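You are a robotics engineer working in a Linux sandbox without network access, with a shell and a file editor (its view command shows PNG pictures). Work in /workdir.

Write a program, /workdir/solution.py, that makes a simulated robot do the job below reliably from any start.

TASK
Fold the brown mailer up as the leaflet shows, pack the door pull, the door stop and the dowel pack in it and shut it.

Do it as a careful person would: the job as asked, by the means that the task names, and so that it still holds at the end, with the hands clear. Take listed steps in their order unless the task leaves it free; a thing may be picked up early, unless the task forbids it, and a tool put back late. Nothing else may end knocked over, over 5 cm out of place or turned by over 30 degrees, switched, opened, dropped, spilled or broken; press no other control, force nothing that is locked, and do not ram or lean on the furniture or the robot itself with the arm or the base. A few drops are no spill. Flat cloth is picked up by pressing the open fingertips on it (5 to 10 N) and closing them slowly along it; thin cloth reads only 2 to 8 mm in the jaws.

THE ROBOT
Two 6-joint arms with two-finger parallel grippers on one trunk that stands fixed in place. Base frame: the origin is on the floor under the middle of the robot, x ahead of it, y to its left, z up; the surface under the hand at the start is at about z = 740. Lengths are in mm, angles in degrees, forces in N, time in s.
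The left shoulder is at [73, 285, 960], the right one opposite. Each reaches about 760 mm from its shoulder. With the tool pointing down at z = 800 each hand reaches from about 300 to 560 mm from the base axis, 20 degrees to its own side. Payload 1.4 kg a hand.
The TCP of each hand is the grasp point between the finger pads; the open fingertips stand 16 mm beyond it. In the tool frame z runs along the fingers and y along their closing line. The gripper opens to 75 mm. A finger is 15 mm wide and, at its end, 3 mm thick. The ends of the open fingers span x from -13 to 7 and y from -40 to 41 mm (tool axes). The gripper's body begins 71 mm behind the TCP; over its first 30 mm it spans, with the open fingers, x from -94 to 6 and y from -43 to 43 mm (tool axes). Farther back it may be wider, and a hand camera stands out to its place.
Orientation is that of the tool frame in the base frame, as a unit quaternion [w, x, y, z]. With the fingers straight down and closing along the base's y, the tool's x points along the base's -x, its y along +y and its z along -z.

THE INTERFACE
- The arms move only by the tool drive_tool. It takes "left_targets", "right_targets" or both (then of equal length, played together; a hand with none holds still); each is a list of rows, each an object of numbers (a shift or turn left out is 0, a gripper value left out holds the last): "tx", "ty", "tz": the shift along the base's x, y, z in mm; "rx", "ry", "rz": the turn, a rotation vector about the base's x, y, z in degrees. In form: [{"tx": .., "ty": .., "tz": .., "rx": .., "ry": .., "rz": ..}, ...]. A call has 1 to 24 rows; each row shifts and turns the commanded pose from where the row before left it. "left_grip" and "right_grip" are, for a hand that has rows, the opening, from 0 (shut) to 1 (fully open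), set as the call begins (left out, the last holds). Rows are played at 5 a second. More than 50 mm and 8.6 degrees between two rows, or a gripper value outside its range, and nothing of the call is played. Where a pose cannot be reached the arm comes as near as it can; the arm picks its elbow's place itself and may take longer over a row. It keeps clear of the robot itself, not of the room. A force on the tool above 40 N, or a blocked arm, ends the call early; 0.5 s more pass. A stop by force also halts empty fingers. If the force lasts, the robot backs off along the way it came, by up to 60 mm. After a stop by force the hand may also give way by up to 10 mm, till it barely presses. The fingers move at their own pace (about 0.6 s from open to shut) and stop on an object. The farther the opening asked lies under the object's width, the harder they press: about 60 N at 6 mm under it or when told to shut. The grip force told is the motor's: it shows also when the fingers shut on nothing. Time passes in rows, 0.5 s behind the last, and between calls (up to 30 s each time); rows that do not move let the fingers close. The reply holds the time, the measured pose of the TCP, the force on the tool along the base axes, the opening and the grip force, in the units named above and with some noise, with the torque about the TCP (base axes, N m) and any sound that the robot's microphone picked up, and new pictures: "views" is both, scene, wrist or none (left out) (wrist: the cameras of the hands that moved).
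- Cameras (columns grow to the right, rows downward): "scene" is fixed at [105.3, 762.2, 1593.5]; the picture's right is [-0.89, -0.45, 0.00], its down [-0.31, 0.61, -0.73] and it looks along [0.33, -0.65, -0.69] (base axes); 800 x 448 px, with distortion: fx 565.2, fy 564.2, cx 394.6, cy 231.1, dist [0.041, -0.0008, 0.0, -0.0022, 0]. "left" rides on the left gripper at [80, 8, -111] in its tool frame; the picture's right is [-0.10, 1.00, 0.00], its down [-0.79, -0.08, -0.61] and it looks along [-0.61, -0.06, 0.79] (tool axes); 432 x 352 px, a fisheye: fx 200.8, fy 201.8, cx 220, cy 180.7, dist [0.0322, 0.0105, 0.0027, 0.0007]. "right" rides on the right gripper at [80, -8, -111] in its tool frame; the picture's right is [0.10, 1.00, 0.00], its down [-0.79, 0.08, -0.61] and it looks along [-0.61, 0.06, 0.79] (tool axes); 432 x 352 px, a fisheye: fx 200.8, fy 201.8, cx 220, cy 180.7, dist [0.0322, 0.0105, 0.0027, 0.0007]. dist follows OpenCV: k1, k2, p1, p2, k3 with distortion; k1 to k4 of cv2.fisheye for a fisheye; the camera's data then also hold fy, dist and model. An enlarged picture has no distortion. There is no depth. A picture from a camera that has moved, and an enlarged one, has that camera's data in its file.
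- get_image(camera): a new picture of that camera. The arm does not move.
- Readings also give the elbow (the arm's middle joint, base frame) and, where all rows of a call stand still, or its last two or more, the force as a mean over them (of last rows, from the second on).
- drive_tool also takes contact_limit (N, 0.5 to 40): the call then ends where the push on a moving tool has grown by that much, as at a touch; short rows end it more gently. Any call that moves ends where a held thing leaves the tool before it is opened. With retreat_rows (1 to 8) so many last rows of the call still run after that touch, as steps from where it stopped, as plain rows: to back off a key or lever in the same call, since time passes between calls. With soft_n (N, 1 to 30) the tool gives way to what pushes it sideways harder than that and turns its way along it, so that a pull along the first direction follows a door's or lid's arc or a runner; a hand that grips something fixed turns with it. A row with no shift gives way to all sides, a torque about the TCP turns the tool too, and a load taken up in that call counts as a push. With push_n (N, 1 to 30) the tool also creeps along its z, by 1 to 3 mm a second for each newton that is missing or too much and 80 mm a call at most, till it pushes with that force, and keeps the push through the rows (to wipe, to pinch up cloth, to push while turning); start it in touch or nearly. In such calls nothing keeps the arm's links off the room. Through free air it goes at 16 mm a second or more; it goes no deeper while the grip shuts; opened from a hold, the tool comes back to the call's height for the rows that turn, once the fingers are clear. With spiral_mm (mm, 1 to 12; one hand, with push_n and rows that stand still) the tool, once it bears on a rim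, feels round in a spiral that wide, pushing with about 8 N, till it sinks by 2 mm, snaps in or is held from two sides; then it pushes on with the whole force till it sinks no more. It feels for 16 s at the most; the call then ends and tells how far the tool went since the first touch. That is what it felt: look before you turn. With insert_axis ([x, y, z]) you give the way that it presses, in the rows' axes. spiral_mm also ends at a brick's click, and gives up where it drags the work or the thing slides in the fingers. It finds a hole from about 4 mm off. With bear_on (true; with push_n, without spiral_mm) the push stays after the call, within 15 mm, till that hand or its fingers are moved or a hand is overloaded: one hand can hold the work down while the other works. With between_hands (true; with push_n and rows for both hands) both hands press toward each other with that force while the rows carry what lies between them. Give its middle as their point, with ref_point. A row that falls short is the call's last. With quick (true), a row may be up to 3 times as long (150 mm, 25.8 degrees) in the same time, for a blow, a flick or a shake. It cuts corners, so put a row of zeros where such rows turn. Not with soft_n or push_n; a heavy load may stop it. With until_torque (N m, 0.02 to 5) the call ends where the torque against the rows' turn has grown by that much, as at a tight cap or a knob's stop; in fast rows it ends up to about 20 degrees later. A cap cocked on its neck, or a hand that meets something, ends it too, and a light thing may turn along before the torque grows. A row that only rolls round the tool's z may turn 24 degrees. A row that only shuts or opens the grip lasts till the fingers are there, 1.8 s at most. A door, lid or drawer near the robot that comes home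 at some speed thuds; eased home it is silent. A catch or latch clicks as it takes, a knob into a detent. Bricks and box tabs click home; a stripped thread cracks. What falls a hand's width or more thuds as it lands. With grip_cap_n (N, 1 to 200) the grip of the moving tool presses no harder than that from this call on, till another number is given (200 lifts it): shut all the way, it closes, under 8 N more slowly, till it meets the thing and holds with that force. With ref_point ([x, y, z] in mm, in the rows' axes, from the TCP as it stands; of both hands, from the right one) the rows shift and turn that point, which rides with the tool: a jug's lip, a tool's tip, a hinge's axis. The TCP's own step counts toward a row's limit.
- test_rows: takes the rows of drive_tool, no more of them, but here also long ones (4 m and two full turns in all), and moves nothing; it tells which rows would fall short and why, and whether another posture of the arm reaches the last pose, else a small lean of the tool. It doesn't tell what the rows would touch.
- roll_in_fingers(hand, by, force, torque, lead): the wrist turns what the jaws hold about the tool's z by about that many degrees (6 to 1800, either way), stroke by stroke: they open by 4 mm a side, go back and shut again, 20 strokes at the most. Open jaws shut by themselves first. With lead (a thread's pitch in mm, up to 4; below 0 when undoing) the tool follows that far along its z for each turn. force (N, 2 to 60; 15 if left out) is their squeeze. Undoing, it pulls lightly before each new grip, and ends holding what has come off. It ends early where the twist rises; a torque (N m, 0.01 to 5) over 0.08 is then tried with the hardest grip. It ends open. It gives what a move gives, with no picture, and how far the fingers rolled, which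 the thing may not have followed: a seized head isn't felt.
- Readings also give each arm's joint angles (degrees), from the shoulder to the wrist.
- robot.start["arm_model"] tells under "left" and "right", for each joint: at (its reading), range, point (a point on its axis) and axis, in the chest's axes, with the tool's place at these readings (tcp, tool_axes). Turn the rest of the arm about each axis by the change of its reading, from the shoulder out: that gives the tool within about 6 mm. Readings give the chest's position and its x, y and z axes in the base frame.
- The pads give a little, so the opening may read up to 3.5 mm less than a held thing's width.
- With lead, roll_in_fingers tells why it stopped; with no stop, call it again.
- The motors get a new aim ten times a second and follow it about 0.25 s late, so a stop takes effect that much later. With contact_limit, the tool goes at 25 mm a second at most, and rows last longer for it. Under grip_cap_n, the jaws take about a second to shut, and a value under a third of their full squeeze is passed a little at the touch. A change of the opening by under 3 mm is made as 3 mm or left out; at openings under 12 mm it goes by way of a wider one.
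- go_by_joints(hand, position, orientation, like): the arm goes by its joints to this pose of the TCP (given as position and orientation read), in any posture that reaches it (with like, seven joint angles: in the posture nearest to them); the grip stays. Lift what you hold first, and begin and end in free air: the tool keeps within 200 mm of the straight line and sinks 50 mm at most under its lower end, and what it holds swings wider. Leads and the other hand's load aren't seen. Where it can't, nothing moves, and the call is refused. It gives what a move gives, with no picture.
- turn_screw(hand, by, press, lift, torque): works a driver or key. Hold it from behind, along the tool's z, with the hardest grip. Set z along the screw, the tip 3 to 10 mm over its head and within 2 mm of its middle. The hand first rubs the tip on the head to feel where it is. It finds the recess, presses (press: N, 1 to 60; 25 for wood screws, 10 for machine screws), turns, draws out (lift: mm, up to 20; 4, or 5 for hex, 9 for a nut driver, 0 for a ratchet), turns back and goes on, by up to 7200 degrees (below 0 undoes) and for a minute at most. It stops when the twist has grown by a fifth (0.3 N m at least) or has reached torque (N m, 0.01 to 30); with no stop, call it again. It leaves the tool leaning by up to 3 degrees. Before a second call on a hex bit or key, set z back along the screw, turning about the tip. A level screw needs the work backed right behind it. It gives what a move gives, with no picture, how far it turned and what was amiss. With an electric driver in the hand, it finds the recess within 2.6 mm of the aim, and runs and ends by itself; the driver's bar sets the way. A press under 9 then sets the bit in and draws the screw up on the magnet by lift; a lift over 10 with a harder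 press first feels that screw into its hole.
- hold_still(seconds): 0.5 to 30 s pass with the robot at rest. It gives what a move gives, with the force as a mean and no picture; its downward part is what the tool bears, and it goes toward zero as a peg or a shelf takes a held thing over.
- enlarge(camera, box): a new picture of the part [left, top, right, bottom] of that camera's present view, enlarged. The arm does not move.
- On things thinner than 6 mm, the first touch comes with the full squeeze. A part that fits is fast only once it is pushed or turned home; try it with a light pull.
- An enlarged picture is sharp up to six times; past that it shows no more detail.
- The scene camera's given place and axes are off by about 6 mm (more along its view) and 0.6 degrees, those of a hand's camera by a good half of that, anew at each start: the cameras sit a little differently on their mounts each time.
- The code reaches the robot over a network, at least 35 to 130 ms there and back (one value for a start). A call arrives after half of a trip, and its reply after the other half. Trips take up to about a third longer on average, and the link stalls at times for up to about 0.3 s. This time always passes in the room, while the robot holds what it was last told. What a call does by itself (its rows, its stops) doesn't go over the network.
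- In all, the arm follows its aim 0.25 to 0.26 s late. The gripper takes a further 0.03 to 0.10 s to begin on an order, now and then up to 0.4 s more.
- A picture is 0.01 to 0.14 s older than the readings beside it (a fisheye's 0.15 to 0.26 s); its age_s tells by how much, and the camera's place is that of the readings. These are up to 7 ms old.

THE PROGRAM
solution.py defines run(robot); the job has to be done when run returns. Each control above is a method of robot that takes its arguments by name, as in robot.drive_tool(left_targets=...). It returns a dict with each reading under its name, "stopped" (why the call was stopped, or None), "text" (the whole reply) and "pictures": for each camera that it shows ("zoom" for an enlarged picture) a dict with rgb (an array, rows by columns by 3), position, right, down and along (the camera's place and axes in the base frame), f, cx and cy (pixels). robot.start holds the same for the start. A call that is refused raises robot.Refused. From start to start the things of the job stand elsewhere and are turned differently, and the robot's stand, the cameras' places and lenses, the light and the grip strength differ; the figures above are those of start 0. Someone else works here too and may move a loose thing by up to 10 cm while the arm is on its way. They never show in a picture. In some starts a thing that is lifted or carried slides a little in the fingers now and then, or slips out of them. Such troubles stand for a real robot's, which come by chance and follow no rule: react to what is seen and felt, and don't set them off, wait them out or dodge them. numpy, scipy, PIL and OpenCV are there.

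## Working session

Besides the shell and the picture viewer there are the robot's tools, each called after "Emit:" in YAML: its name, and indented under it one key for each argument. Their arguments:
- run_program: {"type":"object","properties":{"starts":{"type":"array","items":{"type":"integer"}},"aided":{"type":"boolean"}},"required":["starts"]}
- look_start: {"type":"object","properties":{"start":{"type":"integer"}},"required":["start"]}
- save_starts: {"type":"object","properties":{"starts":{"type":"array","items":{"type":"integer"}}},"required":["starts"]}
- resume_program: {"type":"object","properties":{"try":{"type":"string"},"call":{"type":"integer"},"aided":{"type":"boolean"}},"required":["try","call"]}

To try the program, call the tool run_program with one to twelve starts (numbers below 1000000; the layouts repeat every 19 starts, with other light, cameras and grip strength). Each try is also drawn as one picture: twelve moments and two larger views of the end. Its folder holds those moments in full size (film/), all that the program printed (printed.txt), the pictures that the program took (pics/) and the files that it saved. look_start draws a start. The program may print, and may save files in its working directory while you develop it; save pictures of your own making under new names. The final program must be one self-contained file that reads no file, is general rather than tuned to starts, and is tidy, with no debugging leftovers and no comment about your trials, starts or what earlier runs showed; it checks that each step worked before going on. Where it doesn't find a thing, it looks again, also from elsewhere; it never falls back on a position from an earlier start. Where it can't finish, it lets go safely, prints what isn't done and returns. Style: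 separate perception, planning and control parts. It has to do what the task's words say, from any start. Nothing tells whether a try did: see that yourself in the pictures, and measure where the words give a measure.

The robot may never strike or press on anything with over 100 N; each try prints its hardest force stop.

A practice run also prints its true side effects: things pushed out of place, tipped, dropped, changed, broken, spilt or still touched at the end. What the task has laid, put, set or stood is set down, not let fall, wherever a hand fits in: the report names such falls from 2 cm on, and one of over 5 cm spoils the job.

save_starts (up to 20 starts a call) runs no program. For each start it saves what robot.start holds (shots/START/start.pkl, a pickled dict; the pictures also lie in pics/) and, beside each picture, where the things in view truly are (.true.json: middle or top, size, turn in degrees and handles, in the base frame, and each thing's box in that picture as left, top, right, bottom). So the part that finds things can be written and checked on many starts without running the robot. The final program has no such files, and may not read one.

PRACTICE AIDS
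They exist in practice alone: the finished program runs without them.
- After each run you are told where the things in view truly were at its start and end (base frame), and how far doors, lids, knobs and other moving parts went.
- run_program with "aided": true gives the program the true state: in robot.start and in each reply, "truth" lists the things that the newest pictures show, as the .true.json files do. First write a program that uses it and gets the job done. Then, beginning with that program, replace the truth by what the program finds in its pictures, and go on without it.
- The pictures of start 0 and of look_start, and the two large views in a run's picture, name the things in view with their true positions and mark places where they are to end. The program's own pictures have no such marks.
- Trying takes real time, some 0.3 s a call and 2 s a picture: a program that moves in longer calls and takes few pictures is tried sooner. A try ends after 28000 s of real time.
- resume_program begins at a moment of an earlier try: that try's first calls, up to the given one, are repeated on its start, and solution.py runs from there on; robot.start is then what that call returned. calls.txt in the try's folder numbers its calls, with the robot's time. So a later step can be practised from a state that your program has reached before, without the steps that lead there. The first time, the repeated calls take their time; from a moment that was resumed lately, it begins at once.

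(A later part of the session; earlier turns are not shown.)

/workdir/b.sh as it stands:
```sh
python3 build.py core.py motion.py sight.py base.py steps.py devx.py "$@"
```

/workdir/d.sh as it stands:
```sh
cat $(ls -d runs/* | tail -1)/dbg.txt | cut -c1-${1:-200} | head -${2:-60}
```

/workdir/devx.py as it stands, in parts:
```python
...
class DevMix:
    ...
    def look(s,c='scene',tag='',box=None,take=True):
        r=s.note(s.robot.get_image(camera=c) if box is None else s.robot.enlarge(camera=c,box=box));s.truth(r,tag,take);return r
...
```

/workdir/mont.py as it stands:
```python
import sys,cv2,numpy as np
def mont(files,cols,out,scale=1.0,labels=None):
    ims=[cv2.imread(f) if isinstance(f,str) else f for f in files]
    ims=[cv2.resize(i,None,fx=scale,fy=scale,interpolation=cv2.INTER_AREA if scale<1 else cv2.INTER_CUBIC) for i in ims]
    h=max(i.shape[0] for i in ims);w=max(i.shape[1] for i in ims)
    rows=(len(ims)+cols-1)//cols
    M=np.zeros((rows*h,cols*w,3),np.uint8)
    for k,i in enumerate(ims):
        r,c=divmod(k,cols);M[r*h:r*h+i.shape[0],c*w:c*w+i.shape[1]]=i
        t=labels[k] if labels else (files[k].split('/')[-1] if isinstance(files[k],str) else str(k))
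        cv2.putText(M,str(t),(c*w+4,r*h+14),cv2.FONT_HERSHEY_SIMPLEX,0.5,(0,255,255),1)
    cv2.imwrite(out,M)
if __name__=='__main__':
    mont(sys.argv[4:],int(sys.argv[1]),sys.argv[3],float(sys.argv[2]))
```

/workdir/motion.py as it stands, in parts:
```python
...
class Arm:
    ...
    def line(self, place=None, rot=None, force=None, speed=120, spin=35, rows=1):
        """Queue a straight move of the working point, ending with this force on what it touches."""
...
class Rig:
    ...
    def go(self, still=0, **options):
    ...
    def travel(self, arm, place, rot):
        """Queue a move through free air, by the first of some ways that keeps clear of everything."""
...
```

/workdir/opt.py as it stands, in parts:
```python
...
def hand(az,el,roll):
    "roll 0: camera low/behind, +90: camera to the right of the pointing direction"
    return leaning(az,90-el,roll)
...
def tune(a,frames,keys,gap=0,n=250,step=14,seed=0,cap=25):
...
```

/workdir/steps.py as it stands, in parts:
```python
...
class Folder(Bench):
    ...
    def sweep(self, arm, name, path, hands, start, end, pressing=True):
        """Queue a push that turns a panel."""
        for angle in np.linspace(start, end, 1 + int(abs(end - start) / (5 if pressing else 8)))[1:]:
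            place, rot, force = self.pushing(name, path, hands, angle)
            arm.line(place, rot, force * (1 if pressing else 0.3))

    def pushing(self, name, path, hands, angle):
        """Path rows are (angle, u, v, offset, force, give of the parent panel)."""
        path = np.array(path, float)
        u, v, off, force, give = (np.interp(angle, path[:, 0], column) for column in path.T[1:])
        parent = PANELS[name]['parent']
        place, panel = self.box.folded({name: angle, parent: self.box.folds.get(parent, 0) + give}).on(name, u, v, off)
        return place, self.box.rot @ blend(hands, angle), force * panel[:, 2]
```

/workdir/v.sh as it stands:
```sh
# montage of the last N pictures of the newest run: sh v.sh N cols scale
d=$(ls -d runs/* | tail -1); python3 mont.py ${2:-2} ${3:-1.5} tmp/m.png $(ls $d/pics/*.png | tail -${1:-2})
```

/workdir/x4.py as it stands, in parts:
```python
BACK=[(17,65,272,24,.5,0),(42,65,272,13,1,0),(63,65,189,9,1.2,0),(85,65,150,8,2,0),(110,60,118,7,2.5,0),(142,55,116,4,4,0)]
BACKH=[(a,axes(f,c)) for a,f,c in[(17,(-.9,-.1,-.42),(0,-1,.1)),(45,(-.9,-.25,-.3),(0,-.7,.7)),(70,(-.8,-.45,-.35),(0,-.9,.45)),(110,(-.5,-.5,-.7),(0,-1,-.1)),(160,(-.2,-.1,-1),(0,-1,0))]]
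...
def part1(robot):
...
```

Emit:
resume_program:
  try: "036_start13"
  call: 67
  aided: true

```text
start 13: the program ran to its end; ended at 281 s after 53 calls; force stops 0; side effects: fittings is still touched; picture: runs/039_start13/film.png
truly, at the start (base frame, mm): brown mailer middle [391.0, -43.0, 741.0], turned -131.0 degrees; door pull middle [493.0, 400.0, 748.0], turned -93.0 degrees; brown mailer inside top [394.0, -46.0, 743.0], turned -131.0 degrees; door stop middle [296.0, -409.0, 748.0], turned -58.0 degrees; dowel pack middle [652.0, -384.0, 748.0], turned -60.0 degrees; brown mailer front wall middle [315.0, 23.0, 741.0], turned to 0.0 degrees (shut 90.0, open 0.0); brown mailer right front ear middle [228.0, -78.0, 741.0], turned to -0.0 degrees (shut 90.0, open 0.0); brown mailer right wall top middle [268.0, -182.0, 741.0], turned to 0.0 degrees (shut 90.0, open 0.0); brown mailer right outer wall middle [295.0, -152.0, 741.0], turned to 0.0 degrees (shut 90.0, open 0.0); brown mailer right inner wall middle [242.0, -211.0, 741.0], turned to 0.0 degrees (shut 90.0, open 0.0); brown mailer left front ear middle [405.0, 123.0, 741.0], turned to -0.0 degrees (shut 90.0, open 0.0); brown mailer right back ear middle [377.0, -209.0, 741.0], turned to 0.0 degrees (shut 90.0, open 0.0); brown mailer left outer wall middle [486.0, 66.0, 741.0], turned to 0.0 degrees (shut 90.0, open 0.0); brown mailer back wall middle [466.0, -109.0, 741.0], turned to -0.0 degrees (shut 90.0, open 0.0); brown mailer right lid wing middle [458.0, -268.0, 741.0], turned to 0.0 degrees (shut 90.0, open 0.0); brown mailer left wall top middle [513.0, 96.0, 741.0], turned to 0.0 degrees (shut 90.0, open 0.0)
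truly, at the end (base frame, mm): brown mailer middle [391.0, -44.0, 741.0], turned -129.0 degrees; door pull middle [493.0, 400.0, 748.0], turned -93.0 degrees; brown mailer inside top [394.0, -46.0, 743.0], turned -129.0 degrees; door stop middle [296.0, -409.0, 748.0], turned -58.0 degrees; dowel pack middle [652.0, -384.0, 748.0], turned -60.0 degrees; brown mailer front wall middle [326.0, 9.0, 772.0], turned to 57.2 degrees (shut 90.0, open 0.0); brown mailer left outer wall middle [482.0, 69.0, 742.0], turned to 0.0 degrees (shut 90.0, open 0.0); brown mailer left front ear middle [410.0, 113.0, 771.0], turned to -0.9 degrees (shut 90.0, open 0.0); brown mailer back wall middle [464.0, -102.0, 764.0], turned to 37.1 degrees (shut 90.0, open 0.0); brown mailer left wall top middle [507.0, 100.0, 742.0], turned to -0.0 degrees (shut 90.0, open 0.0); brown mailer right back ear middle [379.0, -206.0, 762.0], turned to -1.6 degrees (shut 90.0, open 0.0); brown mailer right wall top middle [275.0, -188.0, 742.0], turned to 0.6 degrees (shut 90.0, open 0.0); brown mailer left back ear middle [547.0, 3.0, 763.0], turned to 0.0 degrees (shut 90.0, open 0.0); brown mailer right inner wall middle [251.0, -218.0, 742.0], turned to 0.0 degrees (shut 90.0, open 0.0); brown mailer right outer wall middle [300.0, -157.0, 741.0], turned to -0.0 degrees (shut 90.0, open 0.0); brown mailer right front ear middle [276.0, -93.0, 786.0], turned to 79.1 degrees (shut 90.0, open 0.0)
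truly, parts that move: brown mailer front wall turns from 90 (shut) to 0 (open) degrees: 0 at the start, 0 to 137.3 on the way, 57.2 at the end; brown mailer right front ear turns from 90 (shut) to 0 (open) degrees: -0 at the start, -5.8 to 153.1 on the way, 79.1 at the end; brown mailer right wall top turns from 90 (shut) to 0 (open) degrees: 0 at the start, 0 to 0.6 on the way, 0.6 at the end; brown mailer right outer wall turns from 90 (shut) to 0 (open) degrees: 0 at the start, 0 to 0 on the way, -0 at the end; brown mailer right inner wall turns from 90 (shut) to 0 (open) degrees: 0 at the start, 0 to 0 on the way, 0 at the end; brown mailer left front ear turns from 90 (shut) to 0 (open) degrees: -0 at the start, -4.7 to -0 on the way, -0.9 at the end; brown mailer right back ear turns from 90 (shut) to 0 (open) degrees: 0 at the start, -1.9 to 0 on the way, -1.6 at the end; brown mailer left outer wall turns from 90 (shut) to 0 (open) degrees: 0 at the start, 0 to 0 on the way, 0 at the end
```

```bash
cd /workdir && sh d.sh 200; sh v.sh 10 5 0.65
```

```text
--- live after call 67
[67]  TRUTH 389 -45 z760 yaw -130.5 tilt 16 back=17 front=28 lid=-1
[71]  l tip [ -7.1 -33.2   0.1] err [ 0.9 -1.1 -2.9] [-0.7  0.6 -0.1] F [ 0.1 -4.8 17.1] gap 0.0
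[72]  TRUTH 388 -44 z741 yaw -130.5 tilt 0 back=17 front=26 lid=-1
[74] 92 r tip [61.9 70.2 78.8] err [-1.7  1.2  0. ] [0.1 0.5 0.1] F [-0.3  2.4 -1.9] gap 0.0
[75]  TRUTH 388 -44 z741 yaw -130.5 tilt 0 back=87 front=26 lid=3
[76] 127 r tip [53.3 25.1 56.6] err [ -4.  -11.4   9.6] [-2.5  2.   0.9] F [-1.7  2.6  3.3] gap 0.0
[77]  TRUTH 388 -44 z741 yaw -130.5 tilt 0 back=126 front=26
[78] 142 r tip [45.6 18.8 51.1] err [-9.4 -6.7 14.4] [-2.2  3.4  0.3] F [-1.   2.7  6.6] gap 0.0
[79]  TRUTH 388 -44 z741 yaw -130.5 tilt 0 back=133 front=26 lid=-10
[81]  TRUTH 388 -44 z741 yaw -130.5 tilt 0 back=62 front=26 Rwing=1
[87]  r tip [28.5 24.6  0.4] err [ 3.5 -7.4 -2.6] [-0.7 -0.8  0.8] F [-1.3 -0.8 23. ] gap 0.0
[88]  TRUTH 388 -44 z741 yaw -130.5 tilt 0 back=62 front=26 Rwing=1
[89] 92 l tip [-44.4 -74.2  50.6] err [ 0.6 -7.  -6.1] [-1.7 -0.4  0.3] F [-0.4 -7.4  1.7] gap 0.0
[90]  TRUTH 388 -44 z741 yaw -130.5 tilt 0 back=62 front=82 Rwing=1
[91] 127 l tip [-45.6 -37.9  41.5] err [-0.6 -3.3 -5. ] [-1.   0.1  0.2] F [ 1.6 -7.1  2.6] gap 0.0
[92]  TRUTH 388 -44 z741 yaw -130.5 tilt 0 back=62 front=126 Rwing=1
[93] 143 l tip [-46.  -30.6  34.3] err [-1.  -7.1 -1.5] [-1.8 -0.4  0.4] F [ 1.4 -7.2  6.5] gap 0.0
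[94]  TRUTH 388 -44 z741 yaw -130.5 tilt 0 back=62 front=137 Lfe=-5 Rfe=-5
[96]  TRUTH 388 -44 z741 yaw -130.5 tilt 0 back=62 front=72 Lfe=-1 Rfe=-1 Rwing=1
[98]  TRUTH 388 -44 z741 yaw -130.5 tilt 0 back=62 front=72 Lfe=-1 Rfe=-1 Rwing=1 tuck=-1
[102]  TRUTH 388 -44 z741 yaw -130.5 tilt 0 back=62 front=72 Lfe=-1 Rfe=-1
   TRAVEL right lack 1.9 ends 31.4 -4.0
[104] 50 r tip [138.8 -45.8  39.6] err [ 0.9 -4.6 -2.7] [-0.8 -0.6  0.3] F [ 2.  -3.1  1. ] gap 0.0
[105]  TRUTH 388 -44 z741 yaw -130.5 tilt 0 back=62 front=84 Lfe=-1 Rfe=48
[106] 100 r tip [108.6 -38.4  44.3] err [ 5.5 -3.7 -4.4] [-0.8 -1.6  0.3] F [ 4.4 -0.3 -0.9] gap 0.0
[107]  TRUTH 388 -44 z741 yaw -130.5 tilt 0 back=62 front=80 Lfe=-1 Rfe=106
[108] 148 r tip [ 69.8 -63.6  43.7] err [-1.2 -4.2 -1.3] [-0.7 -0.2  0.5] F [2.3 1.4 0.9] gap 0.0
[109]  TRUTH 388 -44 z741 yaw -130.5 tilt 0 back=62 front=57 Lfe=-1 Rfe=153
[111]  TRUTH 388 -44 z741 yaw -130.5 tilt 0 back=62 front=57 Lfe=-1 Rfe=79
   TRAVEL right lack 0.1 ends 69.5 -5.1
[113] 50 r tip [129.5  47.   48.1] err [-8.4 -1.3  2.6] [-0.2  1.6  1.1] F [ 0.2  0.4 -1.2] gap 0.0
[114]  TRUTH 390 -45 z741 yaw -129.5 tilt 0 back=37 front=57 Lfe=-1 Rbe=-2 Rfe=79 Rwing=1
[115] 100 r tip [92.6 44.6 55.4] err [-10.5   1.7   2.6] [0.3 1.9 0.5] F [3.  0.3 0. ] gap 0.0
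[116]  TRUTH 390 -45 z741 yaw -129.5 tilt 0 back=37 front=57 Lfe=-1 Rbe=-2 Rfe=79 Rwing=1
[117] 148 r tip [65.8 71.  45.8] err [-5.2  4.3  0.7] [ 0.8  1.1 -0.3] F [ 3.2 -1.1  0.8] gap 0.0
[118]  TRUTH 390 -45 z741 yaw -129.5 tilt 0 back=37 front=57 Lfe=-1 Rbe=-2 Rfe=79 Rwing=1
[120]  TRUTH 390 -45 z741 yaw -129.5 tilt 0 back=37 front=57 Lfe=-1 Rbe=-2 Rfe=79 Rwing=1
```

```bash
cd /workdir
cat > x5.py <<'EOF'
def run(robot):
    H=part1(robot);L,R=H.arms;b=H.box
    P=[(30,80,-118,8,0,0),(142,80,-118,4,2,0)];K=[(30,hand(130,50,0)),(140,hand(130,60,0))]
    p,r,f=H.pushing('front',P,K,35);H.travel(R,p,r);H.go()
    for top in(75,90):
        H.sweep(R,'front',P,K,35,top);H.go(still=2);H.look('right',take=False);H.sweep(R,'front',P,K,top,35,False);H.go(still=1);H.look('right')
    p,r,f=H.pushing('back',BACK,BACKH,27);H.travel(R,p+b.rot@U*70,r);R.line(p);H.go()
    for top in(55,75,100):
        H.sweep(R,'back',BACK,BACKH,27,top);H.go(still=2);H.look('right',take=False);H.sweep(R,'back',BACK,BACKH,top,27,False);H.go(still=1);H.look('right')
EOF
sed -i '/^def run(robot):part1/d' x4.py; sh b.sh x4.py x5.py 039_start13:120
```

```text
(no output)
```

Emit:
resume_program:
  try: "039_start13"
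  call: 120
  aided: true

```text
start 13: the program crashed; ended at 302 s after 1 calls; force stops 0; side effects: fittings is still touched; picture: runs/040_start13/film.png
truly, at the start (base frame, mm): brown mailer middle [391.0, -43.0, 741.0], turned -131.0 degrees; door pull middle [493.0, 400.0, 748.0], turned -93.0 degrees; brown mailer inside top [394.0, -46.0, 743.0], turned -131.0 degrees; door stop middle [296.0, -409.0, 748.0], turned -58.0 degrees; dowel pack middle [652.0, -384.0, 748.0], turned -60.0 degrees; brown mailer front wall middle [315.0, 23.0, 741.0], turned to 0.0 degrees (shut 90.0, open 0.0); brown mailer right front ear middle [228.0, -78.0, 741.0], turned to -0.0 degrees (shut 90.0, open 0.0); brown mailer right wall top middle [268.0, -182.0, 741.0], turned to 0.0 degrees (shut 90.0, open 0.0); brown mailer right outer wall middle [295.0, -152.0, 741.0], turned to 0.0 degrees (shut 90.0, open 0.0); brown mailer right inner wall middle [242.0, -211.0, 741.0], turned to 0.0 degrees (shut 90.0, open 0.0); brown mailer left front ear middle [405.0, 123.0, 741.0], turned to -0.0 degrees (shut 90.0, open 0.0); brown mailer right back ear middle [377.0, -209.0, 741.0], turned to 0.0 degrees (shut 90.0, open 0.0); brown mailer left outer wall middle [486.0, 66.0, 741.0], turned to 0.0 degrees (shut 90.0, open 0.0); brown mailer back wall middle [466.0, -109.0, 741.0], turned to -0.0 degrees (shut 90.0, open 0.0); brown mailer right lid wing middle [458.0, -268.0, 741.0], turned to 0.0 degrees (shut 90.0, open 0.0); brown mailer left wall top middle [513.0, 96.0, 741.0], turned to 0.0 degrees (shut 90.0, open 0.0)
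truly, at the end (base frame, mm): brown mailer middle [391.0, -44.0, 741.0], turned -129.0 degrees; door pull middle [493.0, 400.0, 748.0], turned -93.0 degrees; brown mailer inside top [394.0, -46.0, 743.0], turned -129.0 degrees; door stop middle [296.0, -409.0, 748.0], turned -58.0 degrees; dowel pack middle [652.0, -384.0, 748.0], turned -60.0 degrees; brown mailer right front ear middle [276.0, -93.0, 786.0], turned to 79.1 degrees (shut 90.0, open 0.0); brown mailer front wall middle [326.0, 9.0, 772.0], turned to 57.2 degrees (shut 90.0, open 0.0); brown mailer left outer wall middle [482.0, 69.0, 742.0], turned to 0.0 degrees (shut 90.0, open 0.0); brown mailer left front ear middle [410.0, 113.0, 771.0], turned to -0.9 degrees (shut 90.0, open 0.0); brown mailer right outer wall middle [300.0, -157.0, 741.0], turned to -0.0 degrees (shut 90.0, open 0.0); brown mailer back wall middle [464.0, -102.0, 764.0], turned to 37.1 degrees (shut 90.0, open 0.0); brown mailer left wall top middle [507.0, 100.0, 742.0], turned to -0.0 degrees (shut 90.0, open 0.0); brown mailer left back ear middle [547.0, 3.0, 763.0], turned to 0.0 degrees (shut 90.0, open 0.0); brown mailer right wall top middle [275.0, -188.0, 742.0], turned to 0.6 degrees (shut 90.0, open 0.0); brown mailer right inner wall middle [251.0, -219.0, 742.0], turned to 0.0 degrees (shut 90.0, open 0.0); brown mailer left inner wall middle [532.0, 131.0, 742.0], turned to -0.0 degrees (shut 90.0, open 0.0)
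truly, parts that move: brown mailer front wall turns from 90 (shut) to 0 (open) degrees: 0 at the start, 0 to 137.3 on the way, 57.2 at the end; brown mailer right front ear turns from 90 (shut) to 0 (open) degrees: -0 at the start, -5.8 to 153.1 on the way, 79.1 at the end; brown mailer right wall top turns from 90 (shut) to 0 (open) degrees: 0 at the start, 0 to 0.6 on the way, 0.6 at the end; brown mailer right outer wall turns from 90 (shut) to 0 (open) degrees: 0 at the start, 0 to 0 on the way, -0 at the end; brown mailer right inner wall turns from 90 (shut) to 0 (open) degrees: 0 at the start, 0 to 0 on the way, 0 at the end; brown mailer left front ear turns from 90 (shut) to 0 (open) degrees: -0 at the start, -4.7 to -0 on the way, -0.9 at the end; brown mailer right back ear turns from 90 (shut) to 0 (open) degrees: 0 at the start, -1.9 to 0 on the way, -1.6 at the end; brown mailer left outer wall turns from 90 (shut) to 0 (open) degrees: 0 at the start, 0 to 0 on the way, 0 at the end
Traceback (most recent call last):
  File "solution.py", line 942, in run
    def run(robot): _run(Tape(robot))
                    ~~~~^^^^^^^^^^^^^
  File "solution.py", line 912, in run
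    p,r,f=H.pushing('front',P,K,35);H.travel(R,p,r);H.go()
                                                    ~~~~^^
  File "solution.py", line 405, in go
    raise Setback('a move was cut short')
<run_path>.Setback: a move was cut short
```

```bash
cd /workdir && sh d.sh 200
```

```text
--- live after call 120
[120]  TRUTH 390 -45 z741 yaw -129.5 tilt 0 back=37 front=57 Lfe=-1 Rbe=-2 Rfe=79 Rwing=1
   TRAVEL right lack 5.0 ends 82.1 -26.0
   STOP None ["right hand out of reach, approached as far as the arm can: row 17 (row 17: the arm would meet the robot's body; short by 4.0 mm and 1.0 degrees)"]
```

```bash
cd /workdir; ls; wc -l *.py; cat b.sh d.sh v.sh
```

```text
a1.py
a2.py
a3.py
a4.py
a5.py
a6.py
b.sh
base.py
build.py
check.py
core.py
ctl.py
d.sh
dev.py
devx.py
dry.py
e1.py
e10.py
e11.py
e2.py
e3.py
e4.py
e5.py
e6.py
e7.py
e8.py
e9.py
g1.py
g2.py
g3.py
g4.py
g5.py
g6.py
g7.py
g8.py
g9.py
geo.py
kin.py
model.py
mont.py
motion.py
opt.py
pics
runs
s17.py
shots
sight.py
solution.py
start0
steps.py
t1.py
t2.py
tape.py
tmp
tp.py
v.sh
v1.py
vis.py
x1.py
x2.py
x3.py
x4.py
x5.py
    17 a1.py
    32 a2.py
    41 a3.py
    12 a4.py
    61 a5.py
    59 a6.py
   101 base.py
     7 build.py
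   104 check.py
   224 core.py
    93 ctl.py
    58 dev.py
    28 devx.py
    20 dry.py
    26 e1.py
    32 e10.py
    31 e11.py
    19 e2.py
    17 e3.py
    11 e4.py
    24 e5.py
    21 e6.py
    19 e7.py
    25 e8.py
    18 e9.py
    13 g1.py
    19 g2.py
     8 g3.py
    13 g4.py
     8 g5.py
     9 g6.py
    10 g7.py
    19 g8.py
     8 g9.py
    33 geo.py
    33 kin.py
    44 model.py
    14 mont.py
   230 motion.py
    51 opt.py
     8 s17.py
   217 sight.py
   942 solution.py
    76 steps.py
    16 t1.py
    10 t2.py
    23 tape.py
     6 tp.py
    10 v1.py
    42 vis.py
     5 x1.py
    16 x2.py
    17 x3.py
    30 x4.py
     9 x5.py
  3039 total
python3 build.py core.py motion.py sight.py base.py steps.py devx.py "$@"
cat $(ls -d runs/* | tail -1)/dbg.txt | cut -c1-${1:-200} | head -${2:-60}
# montage of the last N pictures of the newest run: sh v.sh N cols scale
d=$(ls -d runs/* | tail -1); python3 mont.py ${2:-2} ${3:-1.5} tmp/m.png $(ls $d/pics/*.png | tail -${1:-2})
```

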